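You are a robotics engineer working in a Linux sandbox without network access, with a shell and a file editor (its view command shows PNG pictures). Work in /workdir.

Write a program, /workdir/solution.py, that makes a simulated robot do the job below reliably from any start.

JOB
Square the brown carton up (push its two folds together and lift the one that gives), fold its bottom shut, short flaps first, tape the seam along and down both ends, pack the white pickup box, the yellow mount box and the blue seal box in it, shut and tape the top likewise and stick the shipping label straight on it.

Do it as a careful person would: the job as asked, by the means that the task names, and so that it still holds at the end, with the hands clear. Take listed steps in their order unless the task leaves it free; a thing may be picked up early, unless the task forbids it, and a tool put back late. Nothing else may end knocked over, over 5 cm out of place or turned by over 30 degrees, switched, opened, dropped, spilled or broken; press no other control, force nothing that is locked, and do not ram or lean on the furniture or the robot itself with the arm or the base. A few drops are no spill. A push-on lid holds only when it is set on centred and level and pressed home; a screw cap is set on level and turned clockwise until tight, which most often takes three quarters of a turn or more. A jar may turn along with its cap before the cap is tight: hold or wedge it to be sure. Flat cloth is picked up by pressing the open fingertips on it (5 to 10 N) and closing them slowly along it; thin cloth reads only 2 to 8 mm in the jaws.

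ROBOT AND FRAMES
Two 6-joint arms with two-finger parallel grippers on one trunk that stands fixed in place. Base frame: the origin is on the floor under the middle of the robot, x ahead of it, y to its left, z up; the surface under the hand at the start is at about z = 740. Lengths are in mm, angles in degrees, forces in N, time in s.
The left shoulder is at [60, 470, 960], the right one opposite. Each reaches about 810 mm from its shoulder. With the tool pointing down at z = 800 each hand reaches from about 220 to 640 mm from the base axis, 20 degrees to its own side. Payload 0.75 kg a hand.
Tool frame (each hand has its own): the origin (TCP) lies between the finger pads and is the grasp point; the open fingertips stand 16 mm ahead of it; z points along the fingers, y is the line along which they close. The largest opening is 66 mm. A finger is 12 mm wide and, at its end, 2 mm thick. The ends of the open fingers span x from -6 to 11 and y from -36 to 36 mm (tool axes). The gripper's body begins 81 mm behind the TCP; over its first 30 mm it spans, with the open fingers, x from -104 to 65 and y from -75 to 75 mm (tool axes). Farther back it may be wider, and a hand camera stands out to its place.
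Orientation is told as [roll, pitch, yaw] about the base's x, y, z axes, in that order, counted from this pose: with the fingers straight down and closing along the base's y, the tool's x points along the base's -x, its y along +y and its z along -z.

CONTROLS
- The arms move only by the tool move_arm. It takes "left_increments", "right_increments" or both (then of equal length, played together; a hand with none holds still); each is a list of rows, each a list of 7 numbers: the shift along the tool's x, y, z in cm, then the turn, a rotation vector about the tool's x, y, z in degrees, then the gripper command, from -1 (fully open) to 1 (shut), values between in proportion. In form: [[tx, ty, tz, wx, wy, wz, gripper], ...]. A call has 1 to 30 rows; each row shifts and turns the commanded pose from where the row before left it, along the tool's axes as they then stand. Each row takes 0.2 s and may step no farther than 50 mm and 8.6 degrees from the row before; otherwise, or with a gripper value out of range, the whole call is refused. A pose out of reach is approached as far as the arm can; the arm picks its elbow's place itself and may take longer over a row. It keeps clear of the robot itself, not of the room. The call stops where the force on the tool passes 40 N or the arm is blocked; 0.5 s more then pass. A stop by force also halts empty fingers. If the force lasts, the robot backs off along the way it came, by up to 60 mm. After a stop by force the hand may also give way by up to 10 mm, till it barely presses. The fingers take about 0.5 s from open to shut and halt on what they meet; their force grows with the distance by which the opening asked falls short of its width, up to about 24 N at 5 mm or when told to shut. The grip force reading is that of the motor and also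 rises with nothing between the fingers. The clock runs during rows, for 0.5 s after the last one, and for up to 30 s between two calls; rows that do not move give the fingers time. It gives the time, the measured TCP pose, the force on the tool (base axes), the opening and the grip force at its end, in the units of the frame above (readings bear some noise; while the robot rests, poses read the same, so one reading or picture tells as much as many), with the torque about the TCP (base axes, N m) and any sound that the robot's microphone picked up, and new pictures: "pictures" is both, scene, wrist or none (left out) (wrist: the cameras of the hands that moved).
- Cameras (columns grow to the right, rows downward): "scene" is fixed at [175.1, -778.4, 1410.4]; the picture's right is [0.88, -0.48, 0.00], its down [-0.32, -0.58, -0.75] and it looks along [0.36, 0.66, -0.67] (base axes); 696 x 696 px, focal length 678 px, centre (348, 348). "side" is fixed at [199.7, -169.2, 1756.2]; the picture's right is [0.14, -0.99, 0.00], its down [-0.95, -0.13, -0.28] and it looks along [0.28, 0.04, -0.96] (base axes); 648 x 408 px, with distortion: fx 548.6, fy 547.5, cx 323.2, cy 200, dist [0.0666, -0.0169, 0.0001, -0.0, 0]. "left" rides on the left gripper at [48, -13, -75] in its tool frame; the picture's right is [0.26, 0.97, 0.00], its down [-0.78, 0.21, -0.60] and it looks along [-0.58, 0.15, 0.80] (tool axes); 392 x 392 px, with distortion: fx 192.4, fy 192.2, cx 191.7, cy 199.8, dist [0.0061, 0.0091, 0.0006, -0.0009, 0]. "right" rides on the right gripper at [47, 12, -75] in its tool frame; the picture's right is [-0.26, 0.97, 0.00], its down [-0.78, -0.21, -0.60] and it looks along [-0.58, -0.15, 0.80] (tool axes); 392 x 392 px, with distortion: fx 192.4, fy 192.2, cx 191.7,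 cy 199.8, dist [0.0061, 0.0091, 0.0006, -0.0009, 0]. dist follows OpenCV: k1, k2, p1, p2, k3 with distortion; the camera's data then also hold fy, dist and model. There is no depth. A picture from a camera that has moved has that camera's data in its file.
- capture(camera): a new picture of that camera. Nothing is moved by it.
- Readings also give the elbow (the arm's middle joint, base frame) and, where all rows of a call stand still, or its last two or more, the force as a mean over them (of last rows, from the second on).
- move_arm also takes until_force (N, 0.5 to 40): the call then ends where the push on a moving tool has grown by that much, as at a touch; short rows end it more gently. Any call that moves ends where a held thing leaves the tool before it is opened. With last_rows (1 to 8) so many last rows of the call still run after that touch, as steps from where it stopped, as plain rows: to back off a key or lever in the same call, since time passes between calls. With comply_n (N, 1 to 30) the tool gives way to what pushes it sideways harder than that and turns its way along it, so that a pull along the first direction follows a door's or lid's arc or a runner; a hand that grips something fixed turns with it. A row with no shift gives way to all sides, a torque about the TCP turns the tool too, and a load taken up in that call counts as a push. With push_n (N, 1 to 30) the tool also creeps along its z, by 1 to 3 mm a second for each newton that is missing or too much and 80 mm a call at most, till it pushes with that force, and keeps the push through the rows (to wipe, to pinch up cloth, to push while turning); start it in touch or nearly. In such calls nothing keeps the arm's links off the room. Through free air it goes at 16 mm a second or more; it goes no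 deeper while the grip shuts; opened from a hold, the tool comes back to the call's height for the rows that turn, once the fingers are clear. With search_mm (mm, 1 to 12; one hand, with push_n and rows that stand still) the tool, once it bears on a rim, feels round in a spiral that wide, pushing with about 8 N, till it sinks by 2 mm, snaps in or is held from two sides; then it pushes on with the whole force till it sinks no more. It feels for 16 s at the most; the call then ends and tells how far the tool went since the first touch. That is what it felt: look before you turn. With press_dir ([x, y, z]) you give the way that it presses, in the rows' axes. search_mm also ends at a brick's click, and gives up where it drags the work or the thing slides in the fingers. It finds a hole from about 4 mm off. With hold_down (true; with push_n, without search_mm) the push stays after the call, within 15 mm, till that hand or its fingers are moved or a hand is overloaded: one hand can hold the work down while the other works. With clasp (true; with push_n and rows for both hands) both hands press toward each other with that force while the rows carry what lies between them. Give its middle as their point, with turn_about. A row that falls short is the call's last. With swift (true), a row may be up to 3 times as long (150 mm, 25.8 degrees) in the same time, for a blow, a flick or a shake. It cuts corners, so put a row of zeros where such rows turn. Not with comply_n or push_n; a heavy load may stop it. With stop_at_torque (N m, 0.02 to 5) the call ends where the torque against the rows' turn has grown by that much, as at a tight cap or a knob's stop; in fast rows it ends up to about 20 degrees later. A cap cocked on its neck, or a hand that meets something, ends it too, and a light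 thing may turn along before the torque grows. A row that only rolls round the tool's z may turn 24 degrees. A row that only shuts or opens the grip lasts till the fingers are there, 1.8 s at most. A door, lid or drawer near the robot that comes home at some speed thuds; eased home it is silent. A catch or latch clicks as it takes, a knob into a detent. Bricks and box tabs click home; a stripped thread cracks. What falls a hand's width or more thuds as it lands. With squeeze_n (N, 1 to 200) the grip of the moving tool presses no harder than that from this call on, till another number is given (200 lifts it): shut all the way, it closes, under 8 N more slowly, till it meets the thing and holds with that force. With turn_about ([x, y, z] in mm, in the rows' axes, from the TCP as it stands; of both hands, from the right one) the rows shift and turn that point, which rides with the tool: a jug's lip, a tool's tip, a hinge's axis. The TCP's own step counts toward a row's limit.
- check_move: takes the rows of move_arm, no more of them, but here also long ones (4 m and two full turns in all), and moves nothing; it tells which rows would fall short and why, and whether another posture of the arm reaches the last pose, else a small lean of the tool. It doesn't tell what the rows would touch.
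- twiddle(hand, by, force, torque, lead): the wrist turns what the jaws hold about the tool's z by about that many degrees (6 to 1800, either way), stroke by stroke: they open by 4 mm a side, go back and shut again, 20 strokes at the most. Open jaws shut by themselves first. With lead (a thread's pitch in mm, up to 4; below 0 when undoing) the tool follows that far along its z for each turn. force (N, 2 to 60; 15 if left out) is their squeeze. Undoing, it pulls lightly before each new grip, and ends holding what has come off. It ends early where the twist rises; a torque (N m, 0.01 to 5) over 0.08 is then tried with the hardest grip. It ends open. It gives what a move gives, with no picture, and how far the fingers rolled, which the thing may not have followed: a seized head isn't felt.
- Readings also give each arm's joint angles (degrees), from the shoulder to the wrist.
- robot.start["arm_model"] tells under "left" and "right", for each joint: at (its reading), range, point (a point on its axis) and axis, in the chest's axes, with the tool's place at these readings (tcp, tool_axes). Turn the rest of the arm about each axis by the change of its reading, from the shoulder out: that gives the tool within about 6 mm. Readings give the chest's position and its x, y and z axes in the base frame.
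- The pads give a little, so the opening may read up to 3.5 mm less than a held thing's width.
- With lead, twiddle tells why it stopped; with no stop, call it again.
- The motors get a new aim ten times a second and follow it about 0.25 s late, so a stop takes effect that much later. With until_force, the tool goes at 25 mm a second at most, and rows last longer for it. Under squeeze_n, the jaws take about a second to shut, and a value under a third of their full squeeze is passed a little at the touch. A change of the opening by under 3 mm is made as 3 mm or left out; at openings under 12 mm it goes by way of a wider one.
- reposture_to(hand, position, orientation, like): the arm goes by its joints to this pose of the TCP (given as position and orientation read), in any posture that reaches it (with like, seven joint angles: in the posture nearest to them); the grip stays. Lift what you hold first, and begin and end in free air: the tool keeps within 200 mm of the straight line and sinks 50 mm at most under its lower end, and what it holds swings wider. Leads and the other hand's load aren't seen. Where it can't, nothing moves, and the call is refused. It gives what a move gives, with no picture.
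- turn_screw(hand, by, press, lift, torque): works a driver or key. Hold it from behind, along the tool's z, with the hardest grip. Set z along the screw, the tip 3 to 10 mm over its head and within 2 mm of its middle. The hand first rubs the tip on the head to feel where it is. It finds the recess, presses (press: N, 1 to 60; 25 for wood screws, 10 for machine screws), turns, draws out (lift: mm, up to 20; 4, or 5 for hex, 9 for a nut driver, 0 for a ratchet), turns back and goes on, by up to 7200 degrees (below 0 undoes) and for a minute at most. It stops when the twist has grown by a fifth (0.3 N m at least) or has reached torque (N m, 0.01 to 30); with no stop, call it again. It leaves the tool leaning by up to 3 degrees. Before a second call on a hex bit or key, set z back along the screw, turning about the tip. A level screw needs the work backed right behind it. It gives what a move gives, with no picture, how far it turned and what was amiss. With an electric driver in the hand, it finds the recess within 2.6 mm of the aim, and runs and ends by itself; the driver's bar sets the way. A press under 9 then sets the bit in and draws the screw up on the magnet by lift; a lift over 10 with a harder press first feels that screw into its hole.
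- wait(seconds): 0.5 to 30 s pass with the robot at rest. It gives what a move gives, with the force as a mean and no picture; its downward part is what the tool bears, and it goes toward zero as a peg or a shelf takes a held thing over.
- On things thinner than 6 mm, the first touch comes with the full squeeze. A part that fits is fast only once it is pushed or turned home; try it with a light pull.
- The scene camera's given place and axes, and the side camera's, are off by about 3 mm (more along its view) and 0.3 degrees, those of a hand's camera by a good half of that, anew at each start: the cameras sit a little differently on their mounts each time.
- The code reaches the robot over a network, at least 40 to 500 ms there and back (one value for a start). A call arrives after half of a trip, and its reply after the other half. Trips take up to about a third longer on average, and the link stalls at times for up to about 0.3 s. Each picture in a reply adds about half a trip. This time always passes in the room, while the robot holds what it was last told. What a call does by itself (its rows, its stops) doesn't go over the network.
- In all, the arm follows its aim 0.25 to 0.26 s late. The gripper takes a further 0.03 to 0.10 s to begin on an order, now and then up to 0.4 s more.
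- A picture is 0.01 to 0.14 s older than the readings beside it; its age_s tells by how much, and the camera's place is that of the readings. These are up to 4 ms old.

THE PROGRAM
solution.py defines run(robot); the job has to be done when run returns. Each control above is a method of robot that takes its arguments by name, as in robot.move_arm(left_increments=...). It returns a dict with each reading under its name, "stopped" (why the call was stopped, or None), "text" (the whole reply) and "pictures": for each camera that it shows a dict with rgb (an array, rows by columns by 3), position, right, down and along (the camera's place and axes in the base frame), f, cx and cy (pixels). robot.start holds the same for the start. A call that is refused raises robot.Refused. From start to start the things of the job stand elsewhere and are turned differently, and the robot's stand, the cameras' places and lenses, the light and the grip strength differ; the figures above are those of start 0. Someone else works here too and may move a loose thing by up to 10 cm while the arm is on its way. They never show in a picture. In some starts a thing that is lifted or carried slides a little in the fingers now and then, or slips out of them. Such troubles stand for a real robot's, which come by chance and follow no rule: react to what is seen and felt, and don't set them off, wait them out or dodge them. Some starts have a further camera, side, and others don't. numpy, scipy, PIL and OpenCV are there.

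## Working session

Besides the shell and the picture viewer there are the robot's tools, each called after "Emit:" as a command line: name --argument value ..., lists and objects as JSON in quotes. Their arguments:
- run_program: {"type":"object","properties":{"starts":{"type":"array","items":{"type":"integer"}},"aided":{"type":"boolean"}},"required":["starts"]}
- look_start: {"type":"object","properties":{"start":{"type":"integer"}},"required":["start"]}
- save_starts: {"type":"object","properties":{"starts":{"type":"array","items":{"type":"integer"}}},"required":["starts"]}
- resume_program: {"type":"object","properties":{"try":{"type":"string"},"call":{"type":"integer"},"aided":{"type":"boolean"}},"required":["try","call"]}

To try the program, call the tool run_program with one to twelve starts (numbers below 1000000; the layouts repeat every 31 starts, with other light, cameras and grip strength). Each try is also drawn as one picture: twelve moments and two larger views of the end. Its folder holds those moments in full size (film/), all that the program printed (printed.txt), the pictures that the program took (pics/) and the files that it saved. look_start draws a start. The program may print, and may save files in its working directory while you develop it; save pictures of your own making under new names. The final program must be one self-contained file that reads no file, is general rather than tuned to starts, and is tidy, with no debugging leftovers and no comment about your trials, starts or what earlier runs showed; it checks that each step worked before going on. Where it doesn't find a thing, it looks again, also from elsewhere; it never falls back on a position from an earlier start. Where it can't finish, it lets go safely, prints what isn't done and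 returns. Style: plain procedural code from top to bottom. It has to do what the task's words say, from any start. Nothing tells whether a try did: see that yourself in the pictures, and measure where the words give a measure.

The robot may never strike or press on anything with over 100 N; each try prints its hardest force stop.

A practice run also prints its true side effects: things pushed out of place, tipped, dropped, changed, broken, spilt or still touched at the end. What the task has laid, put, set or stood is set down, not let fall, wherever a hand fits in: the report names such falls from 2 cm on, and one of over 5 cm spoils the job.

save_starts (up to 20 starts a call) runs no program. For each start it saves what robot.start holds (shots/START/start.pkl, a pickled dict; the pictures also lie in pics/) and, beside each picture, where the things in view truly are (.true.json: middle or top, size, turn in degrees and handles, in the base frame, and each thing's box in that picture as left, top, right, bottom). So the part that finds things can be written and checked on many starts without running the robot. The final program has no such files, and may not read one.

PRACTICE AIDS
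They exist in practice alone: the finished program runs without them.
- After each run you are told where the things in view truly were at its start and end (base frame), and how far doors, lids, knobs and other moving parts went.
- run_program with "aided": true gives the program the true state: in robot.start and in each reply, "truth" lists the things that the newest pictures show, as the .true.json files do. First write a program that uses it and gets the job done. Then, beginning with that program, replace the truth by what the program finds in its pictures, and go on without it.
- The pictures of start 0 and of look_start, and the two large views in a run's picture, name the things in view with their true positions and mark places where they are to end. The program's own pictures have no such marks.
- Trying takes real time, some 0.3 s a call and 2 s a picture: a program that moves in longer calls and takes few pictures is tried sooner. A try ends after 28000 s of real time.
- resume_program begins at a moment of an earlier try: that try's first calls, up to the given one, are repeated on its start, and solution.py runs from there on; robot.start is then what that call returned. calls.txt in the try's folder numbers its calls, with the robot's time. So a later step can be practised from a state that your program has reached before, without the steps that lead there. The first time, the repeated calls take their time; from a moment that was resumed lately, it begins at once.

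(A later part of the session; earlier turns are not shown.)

Emit:
run_program --starts '[229,230,231,232,233,234,235,236,237,238,239,240]' --aided false

```text
start 229: the program ran to its end; ended at 2111 s after 913 calls; force stops 0; side effects: none; picture: runs/096_start229/film.png
truly, at the start (base frame, mm): brown carton middle [417.0, 6.0, 742.0], turned -112.0 degrees; white pickup box middle [289.0, -322.0, 757.0], turned -85.0 degrees; brown carton inside top [375.0, 22.0, 818.0], turned -112.0 degrees; yellow mount box middle [343.0, 438.0, 760.0], turned 130.0 degrees; blue seal box middle [317.0, 235.0, 755.0], turned -102.0 degrees; shipping label middle [571.0, -317.0, 815.0], turned -68.0 degrees; brown carton back wall middle [361.0, -134.0, 751.0], turned to 178.0 degrees (shut 90.0, open 0.0); brown carton back top flap middle [443.0, -167.0, 751.0], turned to 0.0 degrees (shut 90.0, open 0.0); brown carton left bottom flap middle [351.0, 70.0, 748.0], turned to 0.0 degrees (shut 90.0, open 0.0); brown carton back bottom flap middle [278.0, -101.0, 751.0], turned to 0.0 degrees (shut 90.0, open 0.0); brown carton front bottom flap middle [334.0, 39.0, 742.0], turned to 0.0 degrees (shut 90.0, open 0.0); brown carton front top flap middle [499.0, -28.0, 742.0], turned to 0.0 degrees (shut 90.0, open 0.0); brown carton left wall middle [430.0, 38.0, 748.0], turned to 2.0 degrees (shut 90.0, open 0.0); brown carton left top flap middle [509.0, 6.0, 748.0], turned to 0.0 degrees (shut 90.0, open 0.0); label feeder middle [595.0, -307.0, 777.0], turned -68.0 degrees; red tape gun middle [497.0, 347.0, 769.0], turned -84.0 degrees
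truly, at the end (base frame, mm): brown carton middle [464.0, 11.0, 792.0], turned -92.0 degrees; white pickup box middle [353.0, -34.0, 764.0], turned 88.0 degrees; brown carton inside top [387.0, 13.0, 748.0], turned -92.0 degrees; yellow mount box middle [419.0, -44.0, 767.0], turned 89.0 degrees; blue seal box middle [390.0, 68.0, 762.0], turned 178.0 degrees; shipping label middle [354.0, 7.0, 845.0], turned -1.0 degrees
truly, parts that move: brown carton back wall turns from 90 (shut) to 0 (open) degrees: 178 at the start, 45 to 178 on the way, 92.6 at the end; brown carton back top flap turns from 90 (shut) to 0 (open) degrees: 0 at the start, -32.8 to 90.3 on the way, 90.3 at the end; brown carton left bottom flap turns from 90 (shut) to 0 (open) degrees: 0 at the start, -0.6 to 102.3 on the way, 89.7 at the end; brown carton back bottom flap turns from 90 (shut) to 0 (open) degrees: 0 at the start, 0 to 90.3 on the way, 90 at the end; brown carton front bottom flap turns from 90 (shut) to 0 (open) degrees: 0 at the start, -4 to 90.3 on the way, 90 at the end; brown carton front top flap turns from 90 (shut) to 0 (open) degrees: 0 at the start, -38.9 to 90.3 on the way, 90.2 at the end; brown carton left wall turns from 90 (shut) to 0 (open) degrees: 2 at the start, 2 to 135 on the way, 87.4 at the end; brown carton left top flap turns from 90 (shut) to 0 (open) degrees: 0 at the start, -1.3 to 99.8 on the way, 90 at the end
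The carton is packed, taped and labelled.

start 230: the program ran to its end; ended at 1990 s after 1018 calls; force stops 1, the hardest at 40 N; side effects: none; picture: runs/096_start230/film.png
truly, at the start (base frame, mm): brown carton middle [394.0, -102.0, 742.0], turned -60.0 degrees; white pickup box middle [357.0, -459.0, 757.0], turned -115.0 degrees; brown carton inside top [355.0, -124.0, 818.0], turned -60.0 degrees; yellow mount box middle [320.0, 206.0, 760.0], turned -63.0 degrees; blue seal box middle [336.0, 86.0, 755.0], turned -145.0 degrees; shipping label middle [480.0, -476.0, 815.0], turned -60.0 degrees; brown carton back bottom flap middle [391.0, -276.0, 751.0], turned to 0.0 degrees (shut 90.0, open 0.0); label feeder middle [502.0, -463.0, 777.0], turned -60.0 degrees; brown carton back wall middle [468.0, -232.0, 751.0], turned to 178.0 degrees (shut 90.0, open 0.0); brown carton left wall middle [377.0, -72.0, 748.0], turned to 2.0 degrees (shut 90.0, open 0.0); brown carton left top flap middle [450.0, -30.0, 748.0], turned to 0.0 degrees (shut 90.0, open 0.0); brown carton left bottom flap middle [303.0, -113.0, 748.0], turned to 0.0 degrees (shut 90.0, open 0.0); brown carton back top flap middle [545.0, -189.0, 751.0], turned to 0.0 degrees (shut 90.0, open 0.0); brown carton front top flap middle [471.0, -58.0, 742.0], turned to 0.0 degrees (shut 90.0, open 0.0); brown carton front bottom flap middle [317.0, -146.0, 742.0], turned to 0.0 degrees (shut 90.0, open 0.0); red tape gun middle [485.0, 249.0, 769.0], turned -103.0 degrees
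truly, at the end (base frame, mm): brown carton middle [469.0, -42.0, 792.0], turned -91.0 degrees; white pickup box middle [363.0, -93.0, 764.0], turned 89.0 degrees; brown carton inside top [392.0, -41.0, 748.0], turned -91.0 degrees; yellow mount box middle [429.0, -100.0, 767.0], turned 89.0 degrees; blue seal box middle [395.0, 10.0, 762.0], turned -90.0 degrees; shipping label middle [360.0, -49.0, 845.0], turned -1.0 degrees; label feeder middle [502.0, -463.0, 777.0], turned -60.0 degrees
truly, parts that move: brown carton back bottom flap turns from 90 (shut) to 0 (open) degrees: 0 at the start, -0.9 to 90.3 on the way, 90 at the end; brown carton back wall turns from 90 (shut) to 0 (open) degrees: 178 at the start, 45 to 178 on the way, 92.6 at the end; brown carton left wall turns from 90 (shut) to 0 (open) degrees: 2 at the start, 2 to 135 on the way, 87.4 at the end; brown carton left top flap turns from 90 (shut) to 0 (open) degrees: 0 at the start, -1.4 to 100.1 on the way, 90 at the end; brown carton left bottom flap turns from 90 (shut) to 0 (open) degrees: 0 at the start, -0.7 to 103.5 on the way, 89.7 at the end; brown carton back top flap turns from 90 (shut) to 0 (open) degrees: 0 at the start, -34 to 90.3 on the way, 90.3 at the end; brown carton front top flap turns from 90 (shut) to 0 (open) degrees: 0 at the start, -38.3 to 90.3 on the way, 90.2 at the end; brown carton front bottom flap turns from 90 (shut) to 0 (open) degrees: 0 at the start, -3.7 to 90.3 on the way, 90 at the end
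Could not make room: stopped in row 5 (left hand): the force on the tool passed its limit at 40 N (the readings are from after the stop); the commanded pose is now the measured one.
The carton is packed, taped and labelled.

start 231: the program ran to its end; ended at 2130 s after 1066 calls; force stops 0; side effects: none; picture: runs/096_start231/film.png
truly, at the start (base frame, mm): brown carton middle [404.0, -140.0, 742.0], turned -81.0 degrees; white pickup box middle [308.0, -471.0, 757.0], turned 161.0 degrees; brown carton inside top [360.0, -147.0, 818.0], turned -81.0 degrees; yellow mount box middle [356.0, 218.0, 760.0], turned 136.0 degrees; blue seal box middle [317.0, 65.0, 755.0], turned 16.0 degrees; shipping label middle [482.0, -496.0, 815.0], turned -120.0 degrees; brown carton left bottom flap middle [314.0, -118.0, 748.0], turned to 0.0 degrees (shut 90.0, open 0.0); brown carton left wall middle [398.0, -105.0, 748.0], turned to 2.0 degrees (shut 90.0, open 0.0); brown carton front bottom flap middle [316.0, -154.0, 742.0], turned to 0.0 degrees (shut 90.0, open 0.0); brown carton left top flap middle [482.0, -92.0, 748.0], turned to 0.0 degrees (shut 90.0, open 0.0); brown carton front top flap middle [492.0, -126.0, 742.0], turned to 0.0 degrees (shut 90.0, open 0.0); red tape gun middle [503.0, 197.0, 769.0], turned -82.0 degrees; brown carton back bottom flap middle [339.0, -302.0, 751.0], turned to 0.0 degrees (shut 90.0, open 0.0); label feeder middle [504.0, -509.0, 777.0], turned -120.0 degrees; brown carton back wall middle [427.0, -288.0, 751.0], turned to 178.0 degrees (shut 90.0, open 0.0); brown carton right top flap middle [517.0, -309.0, 744.0], turned to -0.0 degrees (shut 90.0, open 0.0)
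truly, at the end (base frame, mm): brown carton middle [461.0, -111.0, 792.0], turned -92.0 degrees; white pickup box middle [349.0, -154.0, 764.0], turned -92.0 degrees; brown carton inside top [384.0, -109.0, 748.0], turned -92.0 degrees; yellow mount box middle [414.0, -163.0, 767.0], turned -93.0 degrees; blue seal box middle [385.0, -54.0, 762.0], turned -91.0 degrees; shipping label middle [350.0, -115.0, 845.0], turned -2.0 degrees; brown carton right top flap middle [380.0, -186.0, 839.0], turned to 89.9 degrees (shut 90.0, open 0.0); label feeder middle [504.0, -509.0, 777.0], turned -120.0 degrees; brown carton right wall middle [380.0, -224.0, 792.0], turned to 87.4 degrees (shut 90.0, open 0.0)
truly, parts that move: brown carton left bottom flap turns from 90 (shut) to 0 (open) degrees: 0 at the start, -0.7 to 103.2 on the way, 89.7 at the end; brown carton left wall turns from 90 (shut) to 0 (open) degrees: 2 at the start, 2 to 135 on the way, 87.4 at the end; brown carton front bottom flap turns from 90 (shut) to 0 (open) degrees: 0 at the start, -3.5 to 90.3 on the way, 90 at the end; brown carton left top flap turns from 90 (shut) to 0 (open) degrees: 0 at the start, -0.9 to 100.4 on the way, 89.9 at the end; brown carton front top flap turns from 90 (shut) to 0 (open) degrees: 0 at the start, -38.9 to 90.3 on the way, 90.2 at the end; brown carton back bottom flap turns from 90 (shut) to 0 (open) degrees: 0 at the start, -1.5 to 90.3 on the way, 90 at the end; brown carton back wall turns from 90 (shut) to 0 (open) degrees: 178 at the start, 45 to 178 on the way, 92.6 at the end; brown carton right top flap turns from 90 (shut) to 0 (open) degrees: -0 at the start, -1.4 to 99.5 on the way, 89.9 at the end
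Could not pack the boxes: the white box slipped out of the right hand.
The carton is packed, taped and labelled.

start 232: the program ran to its end; ended at 2135 s after 923 calls; force stops 0; side effects: none; picture: runs/096_start232/film.png
truly, at the start (base frame, mm): brown carton middle [302.0, -67.0, 742.0], turned -95.0 degrees; white pickup box middle [278.0, -506.0, 757.0], turned -69.0 degrees; brown carton inside top [258.0, -63.0, 818.0], turned -95.0 degrees; yellow mount box middle [242.0, 258.0, 760.0], turned 99.0 degrees; blue seal box middle [313.0, 110.0, 755.0], turned -77.0 degrees; shipping label middle [395.0, -454.0, 815.0], turned -75.0 degrees; label feeder middle [420.0, -447.0, 777.0], turned -75.0 degrees; brown carton left wall middle [306.0, -32.0, 748.0], turned to 2.0 degrees (shut 90.0, open 0.0); brown carton left top flap middle [390.0, -40.0, 748.0], turned to 0.0 degrees (shut 90.0, open 0.0); brown carton front top flap middle [391.0, -75.0, 742.0], turned to 0.0 degrees (shut 90.0, open 0.0); brown carton left bottom flap middle [221.0, -24.0, 748.0], turned to 0.0 degrees (shut 90.0, open 0.0); brown carton back top flap middle [377.0, -224.0, 751.0], turned to 0.0 degrees (shut 90.0, open 0.0); brown carton front bottom flap middle [214.0, -58.0, 742.0], turned to 0.0 degrees (shut 90.0, open 0.0); brown carton back wall middle [288.0, -216.0, 751.0], turned to 178.0 degrees (shut 90.0, open 0.0); leaflet middle [646.0, -59.0, 873.0], turned -88.0 degrees; brown carton back bottom flap middle [200.0, -208.0, 751.0], turned to 0.0 degrees (shut 90.0, open 0.0)
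truly, at the end (base frame, mm): brown carton middle [465.0, 11.0, 792.0], turned -92.0 degrees; white pickup box middle [354.0, -30.0, 764.0], turned 87.0 degrees; brown carton inside top [388.0, 14.0, 748.0], turned -92.0 degrees; yellow mount box middle [421.0, -44.0, 767.0], turned 86.0 degrees; blue seal box middle [392.0, 69.0, 762.0], turned -92.0 degrees; shipping label middle [356.0, 12.0, 845.0], turned -2.0 degrees; label feeder middle [420.0, -447.0, 777.0], turned -75.0 degrees; red tape gun middle [418.0, 324.0, 769.0], turned -75.0 degrees
truly, parts that move: brown carton left wall turns from 90 (shut) to 0 (open) degrees: 2 at the start, 2 to 135 on the way, 87.4 at the end; brown carton left top flap turns from 90 (shut) to 0 (open) degrees: 0 at the start, -0.7 to 100.3 on the way, 90 at the end; brown carton front top flap turns from 90 (shut) to 0 (open) degrees: 0 at the start, -38.4 to 90.3 on the way, 90.2 at the end; brown carton left bottom flap turns from 90 (shut) to 0 (open) degrees: 0 at the start, -0.3 to 101.7 on the way, 89.7 at the end; brown carton back top flap turns from 90 (shut) to 0 (open) degrees: 0 at the start, -30.6 to 90.3 on the way, 90.3 at the end; brown carton front bottom flap turns from 90 (shut) to 0 (open) degrees: 0 at the start, -4.2 to 90.3 on the way, 90 at the end; brown carton back wall turns from 90 (shut) to 0 (open) degrees: 178 at the start, 45 to 178 on the way, 92.6 at the end; brown carton back bottom flap turns from 90 (shut) to 0 (open) degrees: 0 at the start, -0.2 to 90.3 on the way, 90 at the end
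The carton is packed, taped and labelled.

start 233: the program ran to its end; ended at 2393 s after 1074 calls; force stops 0; side effects: none; picture: runs/096_start233/film.png
truly, at the start (base frame, mm): brown carton middle [485.0, -73.0, 742.0], turned -78.0 degrees; white pickup box middle [391.0, -503.0, 757.0], turned -72.0 degrees; brown carton inside top [441.0, -83.0, 818.0], turned -78.0 degrees; yellow mount box middle [398.0, 240.0, 760.0], turned -95.0 degrees; blue seal box middle [364.0, 99.0, 755.0], turned -164.0 degrees; shipping label middle [599.0, -444.0, 815.0], turned -75.0 degrees; brown carton back bottom flap middle [430.0, -239.0, 751.0], turned to 0.0 degrees (shut 90.0, open 0.0); brown carton right bottom flap middle [441.0, -272.0, 744.0], turned to -0.0 degrees (shut 90.0, open 0.0); brown carton back wall middle [517.0, -220.0, 751.0], turned to 178.0 degrees (shut 90.0, open 0.0); brown carton right wall middle [524.0, -254.0, 744.0], turned to 2.0 degrees (shut 90.0, open 0.0); brown carton left bottom flap middle [394.0, -57.0, 748.0], turned to 0.0 degrees (shut 90.0, open 0.0); brown carton left wall middle [477.0, -39.0, 748.0], turned to 2.0 degrees (shut 90.0, open 0.0); brown carton front bottom flap middle [398.0, -92.0, 742.0], turned to 0.0 degrees (shut 90.0, open 0.0); brown carton back top flap middle [603.0, -201.0, 751.0], turned to 0.0 degrees (shut 90.0, open 0.0); label feeder middle [624.0, -437.0, 777.0], turned -75.0 degrees; brown carton left top flap middle [560.0, -21.0, 748.0], turned to 0.0 degrees (shut 90.0, open 0.0)
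truly, at the end (base frame, mm): brown carton middle [469.0, 8.0, 792.0], turned -91.0 degrees; white pickup box middle [359.0, -38.0, 764.0], turned -91.0 degrees; brown carton inside top [392.0, 9.0, 748.0], turned -91.0 degrees; yellow mount box middle [426.0, -49.0, 767.0], turned 90.0 degrees; blue seal box middle [393.0, 64.0, 762.0], turned -1.0 degrees; shipping label middle [361.0, 7.0, 845.0], turned -1.0 degrees
truly, parts that move: brown carton back bottom flap turns from 90 (shut) to 0 (open) degrees: 0 at the start, -1.2 to 90.3 on the way, 90 at the end; brown carton right bottom flap turns from 90 (shut) to 0 (open) degrees: -0 at the start, -0 to 102.2 on the way, 89.7 at the end; brown carton back wall turns from 90 (shut) to 0 (open) degrees: 178 at the start, 45 to 178 on the way, 92.6 at the end; brown carton right wall turns from 90 (shut) to 0 (open) degrees: 2 at the start, 2 to 135 on the way, 87.4 at the end; brown carton left bottom flap turns from 90 (shut) to 0 (open) degrees: 0 at the start, 0 to 100.2 on the way, 89.7 at the end; brown carton left wall turns from 90 (shut) to 0 (open) degrees: 2 at the start, 2 to 135 on the way, 87.4 at the end; brown carton front bottom flap turns from 90 (shut) to 0 (open) degrees: 0 at the start, -3.6 to 90.3 on the way, 90 at the end; brown carton back top flap turns from 90 (shut) to 0 (open) degrees: 0 at the start, -32.4 to 90.3 on the way, 90.3 at the end
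The carton is packed, taped and labelled.

start 234: the program ran to its end; ended at 1974 s after 981 calls; force stops 0; side effects: none; picture: runs/096_start234/film.png
truly, at the start (base frame, mm): brown carton middle [421.0, -64.0, 742.0], turned -65.0 degrees; white pickup box middle [322.0, -371.0, 757.0], turned -96.0 degrees; brown carton inside top [381.0, -83.0, 818.0], turned -65.0 degrees; yellow mount box middle [380.0, 226.0, 760.0], turned -128.0 degrees; blue seal box middle [306.0, 120.0, 755.0], turned -23.0 degrees; shipping label middle [552.0, -402.0, 815.0], turned -125.0 degrees; brown carton back bottom flap middle [405.0, -238.0, 751.0], turned to 0.0 degrees (shut 90.0, open 0.0); brown carton back wall middle [485.0, -200.0, 751.0], turned to 178.0 degrees (shut 90.0, open 0.0); brown carton left bottom flap middle [329.0, -69.0, 748.0], turned to 0.0 degrees (shut 90.0, open 0.0); brown carton left wall middle [406.0, -32.0, 748.0], turned to 2.0 degrees (shut 90.0, open 0.0); brown carton front bottom flap middle [341.0, -102.0, 742.0], turned to 0.0 degrees (shut 90.0, open 0.0); label feeder middle [574.0, -417.0, 777.0], turned -125.0 degrees; brown carton back top flap middle [565.0, -162.0, 751.0], turned to 0.0 degrees (shut 90.0, open 0.0); brown carton left top flap middle [483.0, 4.0, 748.0], turned to 0.0 degrees (shut 90.0, open 0.0); brown carton front top flap middle [501.0, -26.0, 742.0], turned to 0.0 degrees (shut 90.0, open 0.0); red tape gun middle [544.0, 280.0, 769.0], turned -86.0 degrees
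truly, at the end (base frame, mm): brown carton middle [471.0, -46.0, 792.0], turned -91.0 degrees; white pickup box middle [364.0, -88.0, 764.0], turned -92.0 degrees; brown carton inside top [395.0, -44.0, 748.0], turned -91.0 degrees; yellow mount box middle [428.0, -99.0, 767.0], turned -91.0 degrees; blue seal box middle [397.0, 6.0, 762.0], turned -92.0 degrees; shipping label middle [365.0, -47.0, 845.0], turned -1.0 degrees
truly, parts that move: brown carton back bottom flap turns from 90 (shut) to 0 (open) degrees: 0 at the start, 0 to 90.3 on the way, 90 at the end; brown carton back wall turns from 90 (shut) to 0 (open) degrees: 178 at the start, 45 to 178 on the way, 92.6 at the end; brown carton left bottom flap turns from 90 (shut) to 0 (open) degrees: 0 at the start, 0 to 102.1 on the way, 89.7 at the end; brown carton left wall turns from 90 (shut) to 0 (open) degrees: 2 at the start, 2 to 135 on the way, 87.4 at the end; brown carton front bottom flap turns from 90 (shut) to 0 (open) degrees: 0 at the start, -3.7 to 90.4 on the way, 90 at the end; brown carton back top flap turns from 90 (shut) to 0 (open) degrees: 0 at the start, -31.8 to 90.3 on the way, 90.3 at the end; brown carton left top flap turns from 90 (shut) to 0 (open) degrees: 0 at the start, -0.6 to 100.7 on the way, 90 at the end; brown carton front top flap turns from 90 (shut) to 0 (open) degrees: 0 at the start, -38.7 to 90.3 on the way, 90.2 at the end
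The carton is packed, taped and labelled.

start 235: the program ran to its end; ended at 2006 s after 991 calls; force stops 0; side effects: none; picture: runs/096_start235/film.png
truly, at the start (base frame, mm): white pickup box middle [321.0, -395.0, 757.0], turned -105.0 degrees; brown carton inside top [302.0, -40.0, 818.0], turned -75.0 degrees; yellow mount box middle [346.0, 365.0, 760.0], turned -126.0 degrees; blue seal box middle [357.0, 181.0, 755.0], turned -74.0 degrees; shipping label middle [413.0, -402.0, 815.0], turned -85.0 degrees; brown carton left wall middle [337.0, 5.0, 748.0], turned to 2.0 degrees (shut 90.0, open 0.0); brown carton left top flap middle [419.0, 27.0, 748.0], turned to 0.0 degrees (shut 90.0, open 0.0); label feeder middle [438.0, -400.0, 777.0], turned -85.0 degrees; brown carton left bottom flap middle [254.0, -17.0, 748.0], turned to 0.0 degrees (shut 90.0, open 0.0); brown carton front top flap middle [431.0, -6.0, 742.0], turned to 0.0 degrees (shut 90.0, open 0.0); brown carton front bottom flap middle [260.0, -52.0, 742.0], turned to 0.0 degrees (shut 90.0, open 0.0); brown carton right wall middle [393.0, -208.0, 744.0], turned to 2.0 degrees (shut 90.0, open 0.0); brown carton back wall middle [384.0, -174.0, 751.0], turned to 178.0 degrees (shut 90.0, open 0.0); brown carton right bottom flap middle [310.0, -230.0, 744.0], turned to -0.0 degrees (shut 90.0, open 0.0); brown carton right top flap middle [475.0, -186.0, 744.0], turned to -0.0 degrees (shut 90.0, open 0.0); brown carton back bottom flap middle [298.0, -197.0, 751.0], turned to 0.0 degrees (shut 90.0, open 0.0)
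truly, at the end (base frame, mm): brown carton middle [465.0, -50.0, 792.0], turned -91.0 degrees; white pickup box middle [354.0, -91.0, 764.0], turned 88.0 degrees; brown carton inside top [389.0, -48.0, 748.0], turned -91.0 degrees; yellow mount box middle [423.0, -100.0, 767.0], turned -88.0 degrees; blue seal box middle [389.0, 7.0, 762.0], turned -1.0 degrees; shipping label middle [357.0, -47.0, 845.0], turned -1.0 degrees; label feeder middle [438.0, -400.0, 777.0], turned -85.0 degrees
truly, parts that move: brown carton left wall turns from 90 (shut) to 0 (open) degrees: 2 at the start, 2 to 135 on the way, 89.5 at the end; brown carton left top flap turns from 90 (shut) to 0 (open) degrees: 0 at the start, 0 to 99.9 on the way, 90 at the end; brown carton left bottom flap turns from 90 (shut) to 0 (open) degrees: 0 at the start, 0 to 103.3 on the way, 89.7 at the end; brown carton front top flap turns from 90 (shut) to 0 (open) degrees: 0 at the start, -40.6 to 90.3 on the way, 90.2 at the end; brown carton front bottom flap turns from 90 (shut) to 0 (open) degrees: 0 at the start, -3.1 to 90.3 on the way, 90 at the end; brown carton right wall turns from 90 (shut) to 0 (open) degrees: 2 at the start, 2 to 135 on the way, 89.5 at the end; brown carton back wall turns from 90 (shut) to 0 (open) degrees: 178 at the start, 45 to 178 on the way, 90.5 at the end; brown carton right bottom flap turns from 90 (shut) to 0 (open) degrees: -0 at the start, -0 to 105 on the way, 89.7 at the end
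The carton is packed, taped and labelled.

start 236: the program ran to its end; ended at 2080 s after 944 calls; force stops 0; side effects: none; picture: runs/096_start236/film.png
truly, at the start (base frame, mm): brown carton middle [469.0, -138.0, 742.0], turned -92.0 degrees; white pickup box middle [404.0, -515.0, 757.0], turned -95.0 degrees; brown carton inside top [425.0, -137.0, 818.0], turned -92.0 degrees; yellow mount box middle [388.0, 218.0, 760.0], turned 142.0 degrees; blue seal box middle [374.0, 72.0, 755.0], turned -106.0 degrees; shipping label middle [555.0, -466.0, 815.0], turned -88.0 degrees; brown carton back wall middle [464.0, -288.0, 751.0], turned to 178.0 degrees (shut 90.0, open 0.0); label feeder middle [581.0, -465.0, 777.0], turned -88.0 degrees; brown carton back bottom flap middle [375.0, -285.0, 751.0], turned to 0.0 degrees (shut 90.0, open 0.0); brown carton back top flap middle [553.0, -291.0, 751.0], turned to 0.0 degrees (shut 90.0, open 0.0); brown carton left bottom flap middle [386.0, -100.0, 748.0], turned to 0.0 degrees (shut 90.0, open 0.0); brown carton front bottom flap middle [381.0, -135.0, 742.0], turned to 0.0 degrees (shut 90.0, open 0.0); brown carton front top flap middle [558.0, -142.0, 742.0], turned to 0.0 degrees (shut 90.0, open 0.0); brown carton left wall middle [471.0, -103.0, 748.0], turned to 2.0 degrees (shut 90.0, open 0.0); brown carton left top flap middle [556.0, -106.0, 748.0], turned to 0.0 degrees (shut 90.0, open 0.0); leaflet middle [794.0, -239.0, 873.0], turned -93.0 degrees
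truly, at the end (base frame, mm): brown carton middle [466.0, 9.0, 792.0], turned -93.0 degrees; white pickup box middle [354.0, -33.0, 764.0], turned 86.0 degrees; yellow mount box middle [422.0, -41.0, 767.0], turned -94.0 degrees; blue seal box middle [396.0, 71.0, 762.0], turned 176.0 degrees; shipping label middle [356.0, 6.0, 845.0], turned -3.0 degrees
truly, parts that move: brown carton back wall turns from 90 (shut) to 0 (open) degrees: 178 at the start, 45 to 178 on the way, 92.4 at the end; brown carton back bottom flap turns from 90 (shut) to 0 (open) degrees: 0 at the start, 0 to 90.3 on the way, 90 at the end; brown carton back top flap turns from 90 (shut) to 0 (open) degrees: 0 at the start, -35.6 to 90.3 on the way, 90.3 at the end; brown carton left bottom flap turns from 90 (shut) to 0 (open) degrees: 0 at the start, -1 to 105.8 on the way, 89.7 at the end; brown carton front bottom flap turns from 90 (shut) to 0 (open) degrees: 0 at the start, -4 to 90.3 on the way, 90 at the end; brown carton front top flap turns from 90 (shut) to 0 (open) degrees: 0 at the start, -38.6 to 90.3 on the way, 90.2 at the end; brown carton left wall turns from 90 (shut) to 0 (open) degrees: 2 at the start, 2 to 135 on the way, 87.6 at the end; brown carton left top flap turns from 90 (shut) to 0 (open) degrees: 0 at the start, -1.5 to 100.8 on the way, 90 at the end
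The carton is packed, taped and labelled.

start 237: the program ran to its end; ended at 1979 s after 969 calls; force stops 1, the hardest at 40 N; side effects: none; picture: runs/096_start237/film.png
truly, at the start (base frame, mm): brown carton middle [325.0, -45.0, 742.0], turned -74.0 degrees; white pickup box middle [344.0, -509.0, 757.0], turned 0.0 degrees; brown carton inside top [283.0, -57.0, 818.0], turned -74.0 degrees; yellow mount box middle [244.0, 324.0, 760.0], turned 91.0 degrees; blue seal box middle [241.0, 217.0, 755.0], turned 30.0 degrees; shipping label middle [366.0, -390.0, 815.0], turned -77.0 degrees; label feeder middle [391.0, -384.0, 777.0], turned -77.0 degrees; brown carton left wall middle [316.0, -11.0, 748.0], turned to 2.0 degrees (shut 90.0, open 0.0); brown carton left bottom flap middle [234.0, -35.0, 748.0], turned to 0.0 degrees (shut 90.0, open 0.0); brown carton back wall middle [367.0, -189.0, 751.0], turned to 178.0 degrees (shut 90.0, open 0.0); brown carton left top flap middle [397.0, 12.0, 748.0], turned to 0.0 degrees (shut 90.0, open 0.0); brown carton back bottom flap middle [281.0, -213.0, 751.0], turned to 0.0 degrees (shut 90.0, open 0.0); brown carton front bottom flap middle [240.0, -69.0, 742.0], turned to 0.0 degrees (shut 90.0, open 0.0); brown carton back top flap middle [452.0, -164.0, 751.0], turned to 0.0 degrees (shut 90.0, open 0.0); brown carton front top flap middle [411.0, -20.0, 742.0], turned to 0.0 degrees (shut 90.0, open 0.0); red tape gun middle [456.0, 269.0, 769.0], turned -78.0 degrees
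truly, at the end (base frame, mm): brown carton middle [467.0, -45.0, 792.0], turned -92.0 degrees; white pickup box middle [356.0, -78.0, 764.0], turned 88.0 degrees; brown carton inside top [391.0, -42.0, 748.0], turned -92.0 degrees; yellow mount box middle [424.0, -97.0, 767.0], turned -91.0 degrees; blue seal box middle [394.0, 15.0, 762.0], turned 89.0 degrees; shipping label middle [359.0, -39.0, 845.0], turned -2.0 degrees; label feeder middle [391.0, -384.0, 777.0], turned -77.0 degrees
truly, parts that move: brown carton left wall turns from 90 (shut) to 0 (open) degrees: 2 at the start, 2 to 135 on the way, 87.4 at the end; brown carton left bottom flap turns from 90 (shut) to 0 (open) degrees: 0 at the start, 0 to 105.5 on the way, 89.7 at the end; brown carton back wall turns from 90 (shut) to 0 (open) degrees: 178 at the start, 45 to 178 on the way, 92.6 at the end; brown carton left top flap turns from 90 (shut) to 0 (open) degrees: 0 at the start, -0.2 to 100.4 on the way, 90 at the end; brown carton back bottom flap turns from 90 (shut) to 0 (open) degrees: 0 at the start, 0 to 90.3 on the way, 90 at the end; brown carton front bottom flap turns from 90 (shut) to 0 (open) degrees: 0 at the start, -4.1 to 90.3 on the way, 90 at the end; brown carton back top flap turns from 90 (shut) to 0 (open) degrees: 0 at the start, -33.8 to 90.3 on the way, 90.3 at the end; brown carton front top flap turns from 90 (shut) to 0 (open) degrees: 0 at the start, -41 to 90.3 on the way, 90.2 at the end
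Could not stick the label on: stopped in row 2 (right hand): the force on the tool passed its limit at 40 N (the readings are from after the stop); the commanded pose is now the measured one.
The carton is packed, taped and labelled.

start 238: the program ran to its end; ended at 2282 s after 1036 calls; force stops 0; side effects: none; picture: runs/096_start238/film.png
truly, at the start (base frame, mm): white pickup box middle [295.0, -518.0, 757.0], turned -58.0 degrees; brown carton inside top [448.0, -173.0, 818.0], turned -179.0 degrees; yellow mount box middle [284.0, 25.0, 760.0], turned 2.0 degrees; blue seal box middle [277.0, 211.0, 755.0], turned 98.0 degrees; shipping label middle [390.0, -450.0, 815.0], turned -90.0 degrees; brown carton back bottom flap middle [297.0, -132.0, 751.0], turned to 0.0 degrees (shut 90.0, open 0.0); label feeder middle [416.0, -450.0, 777.0], turned -90.0 degrees; brown carton back wall middle [299.0, -221.0, 751.0], turned to 178.0 degrees (shut 90.0, open 0.0); brown carton front bottom flap middle [447.0, -129.0, 742.0], turned to 0.0 degrees (shut 90.0, open 0.0); brown carton back top flap middle [301.0, -310.0, 751.0], turned to 0.0 degrees (shut 90.0, open 0.0); brown carton front top flap middle [451.0, -306.0, 742.0], turned to 0.0 degrees (shut 90.0, open 0.0); brown carton left bottom flap middle [482.0, -132.0, 748.0], turned to 0.0 degrees (shut 90.0, open 0.0); brown carton left top flap middle [486.0, -302.0, 748.0], turned to 0.0 degrees (shut 90.0, open 0.0); brown carton right top flap middle [266.0, -307.0, 744.0], turned to -0.0 degrees (shut 90.0, open 0.0); brown carton left wall middle [484.0, -217.0, 748.0], turned to 2.0 degrees (shut 90.0, open 0.0); red tape gun middle [424.0, 231.0, 769.0], turned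 -80.0 degrees
truly, at the end (base frame, mm): brown carton middle [457.0, -108.0, 792.0], turned -91.0 degrees; white pickup box middle [347.0, -149.0, 764.0], turned -92.0 degrees; brown carton inside top [381.0, -107.0, 748.0], turned -91.0 degrees; yellow mount box middle [416.0, -160.0, 767.0], turned 88.0 degrees; blue seal box middle [386.0, -51.0, 762.0], turned -92.0 degrees; shipping label middle [347.0, -109.0, 845.0], turned -1.0 degrees; label feeder middle [416.0, -450.0, 777.0], turned -90.0 degrees; brown carton right top flap middle [377.0, -183.0, 839.0], turned to 90.0 degrees (shut 90.0, open 0.0); brown carton right wall middle [378.0, -222.0, 792.0], turned to 87.4 degrees (shut 90.0, open 0.0)
truly, parts that move: brown carton back bottom flap turns from 90 (shut) to 0 (open) degrees: 0 at the start, 0 to 90.3 on the way, 90 at the end; brown carton back wall turns from 90 (shut) to 0 (open) degrees: 178 at the start, 45 to 178 on the way, 92.6 at the end; brown carton front bottom flap turns from 90 (shut) to 0 (open) degrees: 0 at the start, -4.1 to 90.3 on the way, 90 at the end; brown carton back top flap turns from 90 (shut) to 0 (open) degrees: 0 at the start, -35 to 90.3 on the way, 90.3 at the end; brown carton front top flap turns from 90 (shut) to 0 (open) degrees: 0 at the start, -40.7 to 90.3 on the way, 90.2 at the end; brown carton left bottom flap turns from 90 (shut) to 0 (open) degrees: 0 at the start, -0.5 to 106 on the way, 89.7 at the end; brown carton left top flap turns from 90 (shut) to 0 (open) degrees: 0 at the start, -0.5 to 101.4 on the way, 90 at the end; brown carton right top flap turns from 90 (shut) to 0 (open) degrees: -0 at the start, -0.8 to 99.4 on the way, 90 at the end
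The carton is packed, taped and labelled.

start 239: the program ran to its end; ended at 1994 s after 1027 calls; force stops 0; side effects: none; picture: runs/096_start239/film.png
truly, at the start (base frame, mm): white pickup box middle [508.0, -560.0, 757.0], turned 161.0 degrees; brown carton inside top [335.0, -67.0, 818.0], turned -81.0 degrees; yellow mount box middle [357.0, 274.0, 760.0], turned -64.0 degrees; blue seal box middle [370.0, 150.0, 755.0], turned 146.0 degrees; shipping label middle [485.0, -411.0, 815.0], turned -94.0 degrees; brown carton left bottom flap middle [290.0, -38.0, 748.0], turned to 0.0 degrees (shut 90.0, open 0.0); brown carton left wall middle [374.0, -25.0, 748.0], turned to 2.0 degrees (shut 90.0, open 0.0); brown carton front bottom flap middle [291.0, -73.0, 742.0], turned to 0.0 degrees (shut 90.0, open 0.0); brown carton right bottom flap middle [322.0, -256.0, 744.0], turned to -0.0 degrees (shut 90.0, open 0.0); brown carton right wall middle [406.0, -243.0, 744.0], turned to 2.0 degrees (shut 90.0, open 0.0); label feeder middle [511.0, -413.0, 777.0], turned -94.0 degrees; brown carton back bottom flap middle [313.0, -222.0, 751.0], turned to 0.0 degrees (shut 90.0, open 0.0); brown carton back wall middle [401.0, -208.0, 751.0], turned to 178.0 degrees (shut 90.0, open 0.0); brown carton left top flap middle [458.0, -13.0, 748.0], turned to 0.0 degrees (shut 90.0, open 0.0); brown carton right top flap middle [490.0, -230.0, 744.0], turned to -0.0 degrees (shut 90.0, open 0.0); brown carton back top flap middle [489.0, -195.0, 751.0], turned to 0.0 degrees (shut 90.0, open 0.0)
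truly, at the end (base frame, mm): brown carton middle [462.0, -47.0, 792.0], turned -90.0 degrees; white pickup box middle [354.0, -88.0, 764.0], turned -91.0 degrees; brown carton inside top [385.0, -47.0, 748.0], turned -90.0 degrees; yellow mount box middle [420.0, -100.0, 767.0], turned 93.0 degrees; blue seal box middle [385.0, 9.0, 762.0], turned 0.0 degrees; shipping label middle [354.0, -52.0, 845.0], turned 0.0 degrees; label feeder middle [511.0, -413.0, 777.0], turned -94.0 degrees
truly, parts that move: brown carton left bottom flap turns from 90 (shut) to 0 (open) degrees: 0 at the start, 0 to 103.1 on the way, 89.7 at the end; brown carton left wall turns from 90 (shut) to 0 (open) degrees: 2 at the start, 2 to 135 on the way, 87.4 at the end; brown carton front bottom flap turns from 90 (shut) to 0 (open) degrees: 0 at the start, -3.8 to 90.3 on the way, 90 at the end; brown carton right bottom flap turns from 90 (shut) to 0 (open) degrees: -0 at the start, -0.3 to 102.6 on the way, 89.7 at the end; brown carton right wall turns from 90 (shut) to 0 (open) degrees: 2 at the start, 2 to 135 on the way, 87.4 at the end; brown carton back bottom flap turns from 90 (shut) to 0 (open) degrees: 0 at the start, 0 to 90.3 on the way, 90 at the end; brown carton back wall turns from 90 (shut) to 0 (open) degrees: 178 at the start, 45 to 178 on the way, 92.6 at the end; brown carton left top flap turns from 90 (shut) to 0 (open) degrees: 0 at the start, 0 to 100.6 on the way, 90 at the end
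The carton is packed, taped and labelled.

start 240: the program ran to its end; ended at 1820 s after 922 calls; force stops 0; side effects: none; picture: runs/096_start240/film.png
truly, at the start (base frame, mm): brown carton middle [472.0, -4.0, 742.0], turned -112.0 degrees; white pickup box middle [386.0, -423.0, 757.0], turned -34.0 degrees; brown carton inside top [431.0, 12.0, 818.0], turned -112.0 degrees; yellow mount box middle [351.0, 438.0, 760.0], turned 174.0 degrees; blue seal box middle [350.0, 303.0, 755.0], turned -168.0 degrees; shipping label middle [605.0, -334.0, 815.0], turned -111.0 degrees; brown carton back wall middle [416.0, -143.0, 751.0], turned to 178.0 degrees (shut 90.0, open 0.0); brown carton back bottom flap middle [334.0, -110.0, 751.0], turned to 0.0 degrees (shut 90.0, open 0.0); brown carton back top flap middle [499.0, -176.0, 751.0], turned to 0.0 degrees (shut 90.0, open 0.0); brown carton left bottom flap middle [406.0, 60.0, 748.0], turned to 0.0 degrees (shut 90.0, open 0.0); brown carton front bottom flap middle [390.0, 29.0, 742.0], turned to 0.0 degrees (shut 90.0, open 0.0); brown carton left wall middle [485.0, 28.0, 748.0], turned to 2.0 degrees (shut 90.0, open 0.0); brown carton front top flap middle [555.0, -37.0, 742.0], turned to 0.0 degrees (shut 90.0, open 0.0); brown carton left top flap middle [564.0, -3.0, 748.0], turned to 0.0 degrees (shut 90.0, open 0.0); label feeder middle [629.0, -343.0, 777.0], turned -111.0 degrees; red tape gun middle [514.0, 346.0, 769.0], turned -99.0 degrees
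truly, at the end (base frame, mm): brown carton middle [465.0, 7.0, 792.0], turned -93.0 degrees; white pickup box middle [353.0, -34.0, 764.0], turned 86.0 degrees; brown carton inside top [388.0, 12.0, 748.0], turned -93.0 degrees; yellow mount box middle [421.0, -44.0, 767.0], turned -90.0 degrees; blue seal box middle [393.0, 69.0, 762.0], turned -3.0 degrees; shipping label middle [356.0, 7.0, 845.0], turned -3.0 degrees
truly, parts that move: brown carton back wall turns from 90 (shut) to 0 (open) degrees: 178 at the start, 45 to 178 on the way, 92.6 at the end; brown carton back bottom flap turns from 90 (shut) to 0 (open) degrees: 0 at the start, 0 to 90.3 on the way, 90 at the end; brown carton back top flap turns from 90 (shut) to 0 (open) degrees: 0 at the start, -32.8 to 90.3 on the way, 90.3 at the end; brown carton left bottom flap turns from 90 (shut) to 0 (open) degrees: 0 at the start, -0.9 to 102.7 on the way, 89.7 at the end; brown carton front bottom flap turns from 90 (shut) to 0 (open) degrees: 0 at the start, -4.5 to 90.3 on the way, 90 at the end; brown carton left wall turns from 90 (shut) to 0 (open) degrees: 2 at the start, 2 to 135 on the way, 87.4 at the end; brown carton front top flap turns from 90 (shut) to 0 (open) degrees: 0 at the start, -39.1 to 90.3 on the way, 90.2 at the end; brown carton left top flap turns from 90 (shut) to 0 (open) degrees: 0 at the start, -1 to 99.6 on the way, 90 at the end
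The carton is packed, taped and labelled.
```

```bash
cd /workdir; cmp solution.py bak/final_095.py && echo same; S=200 python3 dev/chk.py 096 0 6; cp /tmp/a.png /tmp/b.png; S=200 python3 dev/chk.py 096 6 6
```

```text
same
229 bottom [499] top [883]
230 bottom [571] top [967]
231 bottom [578] top [998]
232 bottom [496] top [890]
233 bottom [659] top [1046]
234 bottom [543] top [923]
235 bottom [522] top [931]
236 bottom [525] top [914]
237 bottom [475] top [886]
238 bottom [612] top [988]
239 bottom [542] top [969]
240 bottom [498] top [890]
```

View /tmp/b.png

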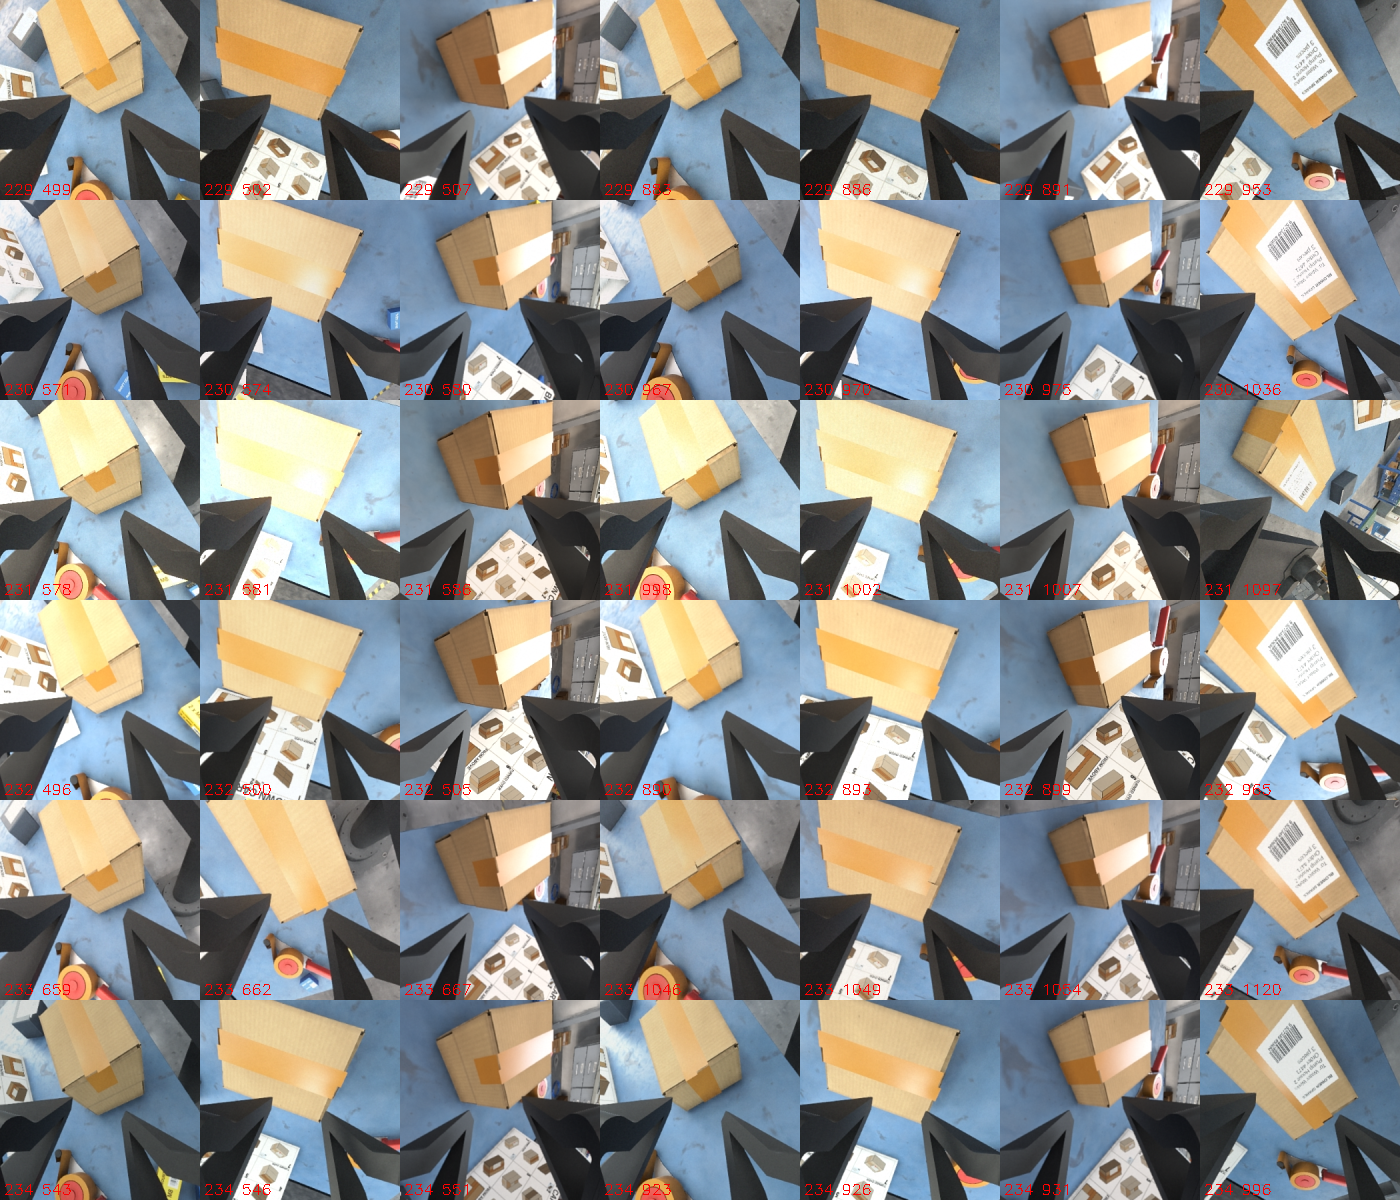

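View /tmp/a.png

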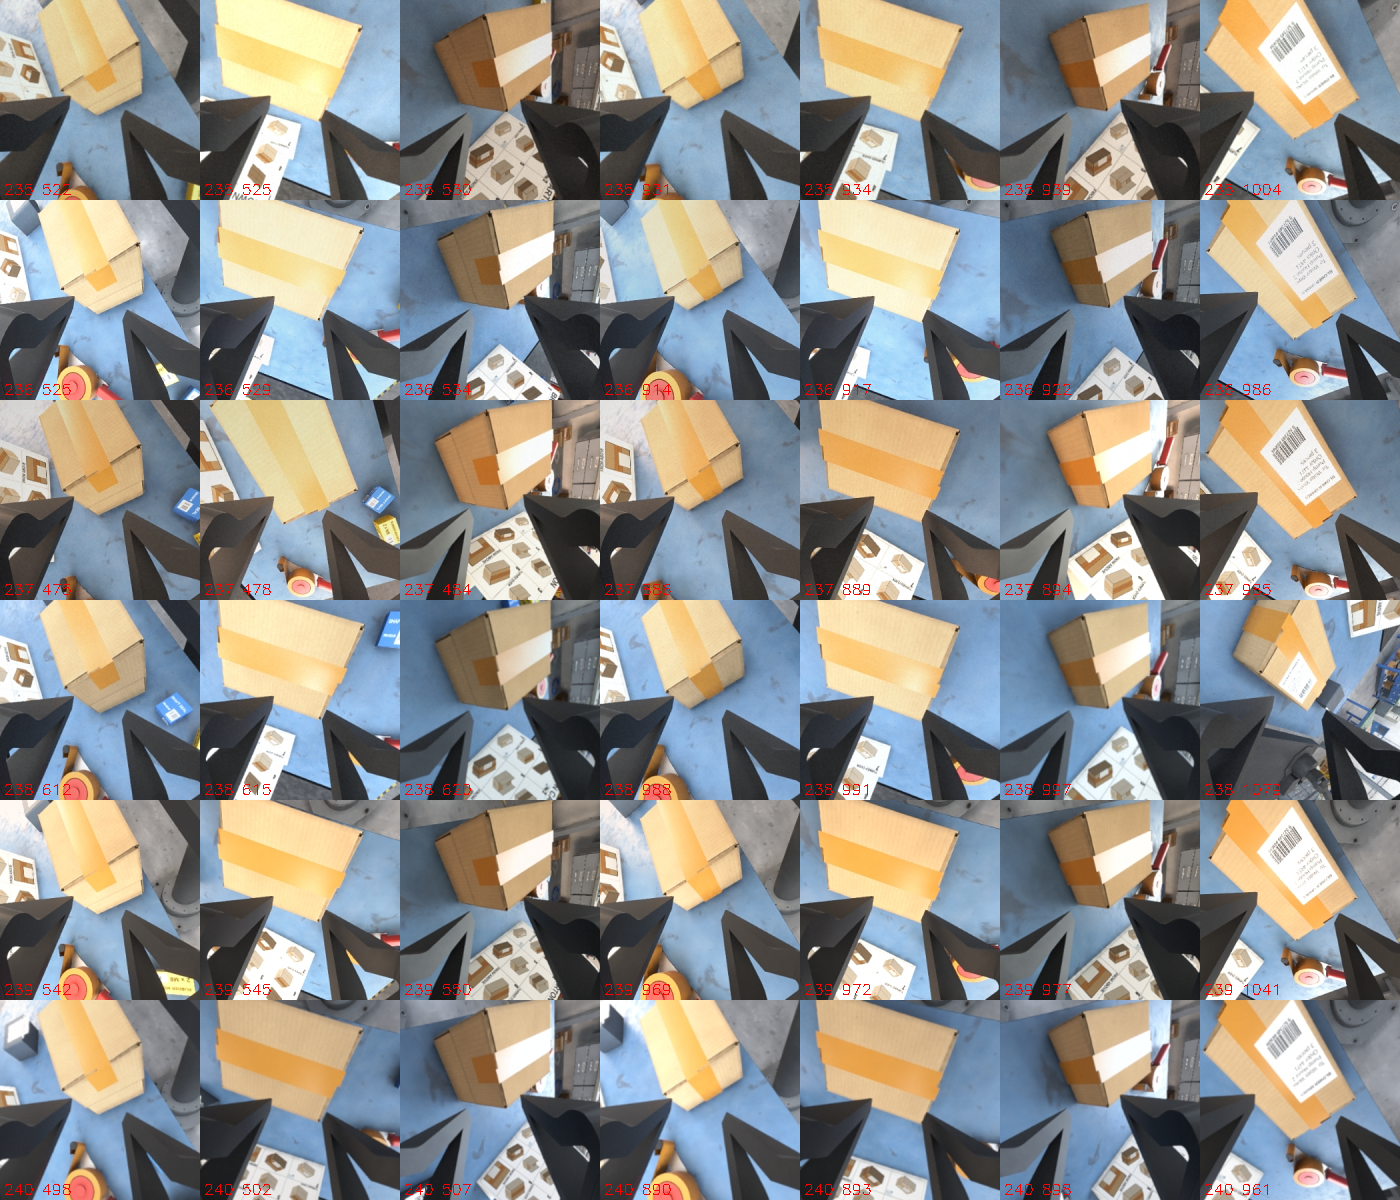

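```bash
cd /workdir; python3 - <<'E'
import cv2,numpy as np
d='runs/096_start233/pics/'
ims=[]
for n,(x,y) in (('1046_left',(200,120)),('1049_left',(290,130)),('1120_left',(235,170))):
    a=cv2.imread(d+n+'.png')[max(y-70,0):y+70,x-70:x+70]; ims.append(cv2.resize(a,(490,490),interpolation=cv2.INTER_CUBIC))
cv2.imwrite('/tmp/a.png',np.hstack(ims))
E
ls runs/096_start233/pics | grep png | sort -n | awk -F_ '$1>400 && $1<700' | tr '\n' ' '
```

```text
413_right.png 418_left.png 440_right.png 445_left.png 459_left.png 464_right.png 488_left.png 493_right.png 527_left.png 530_left.png 535_left.png 542_left.png 563_left.png 624_left.png 629_right.png 648_left.png 653_right.png 659_left.png 662_left.png 667_right.png 670_right.png 692_right.png 698_left.png 
```

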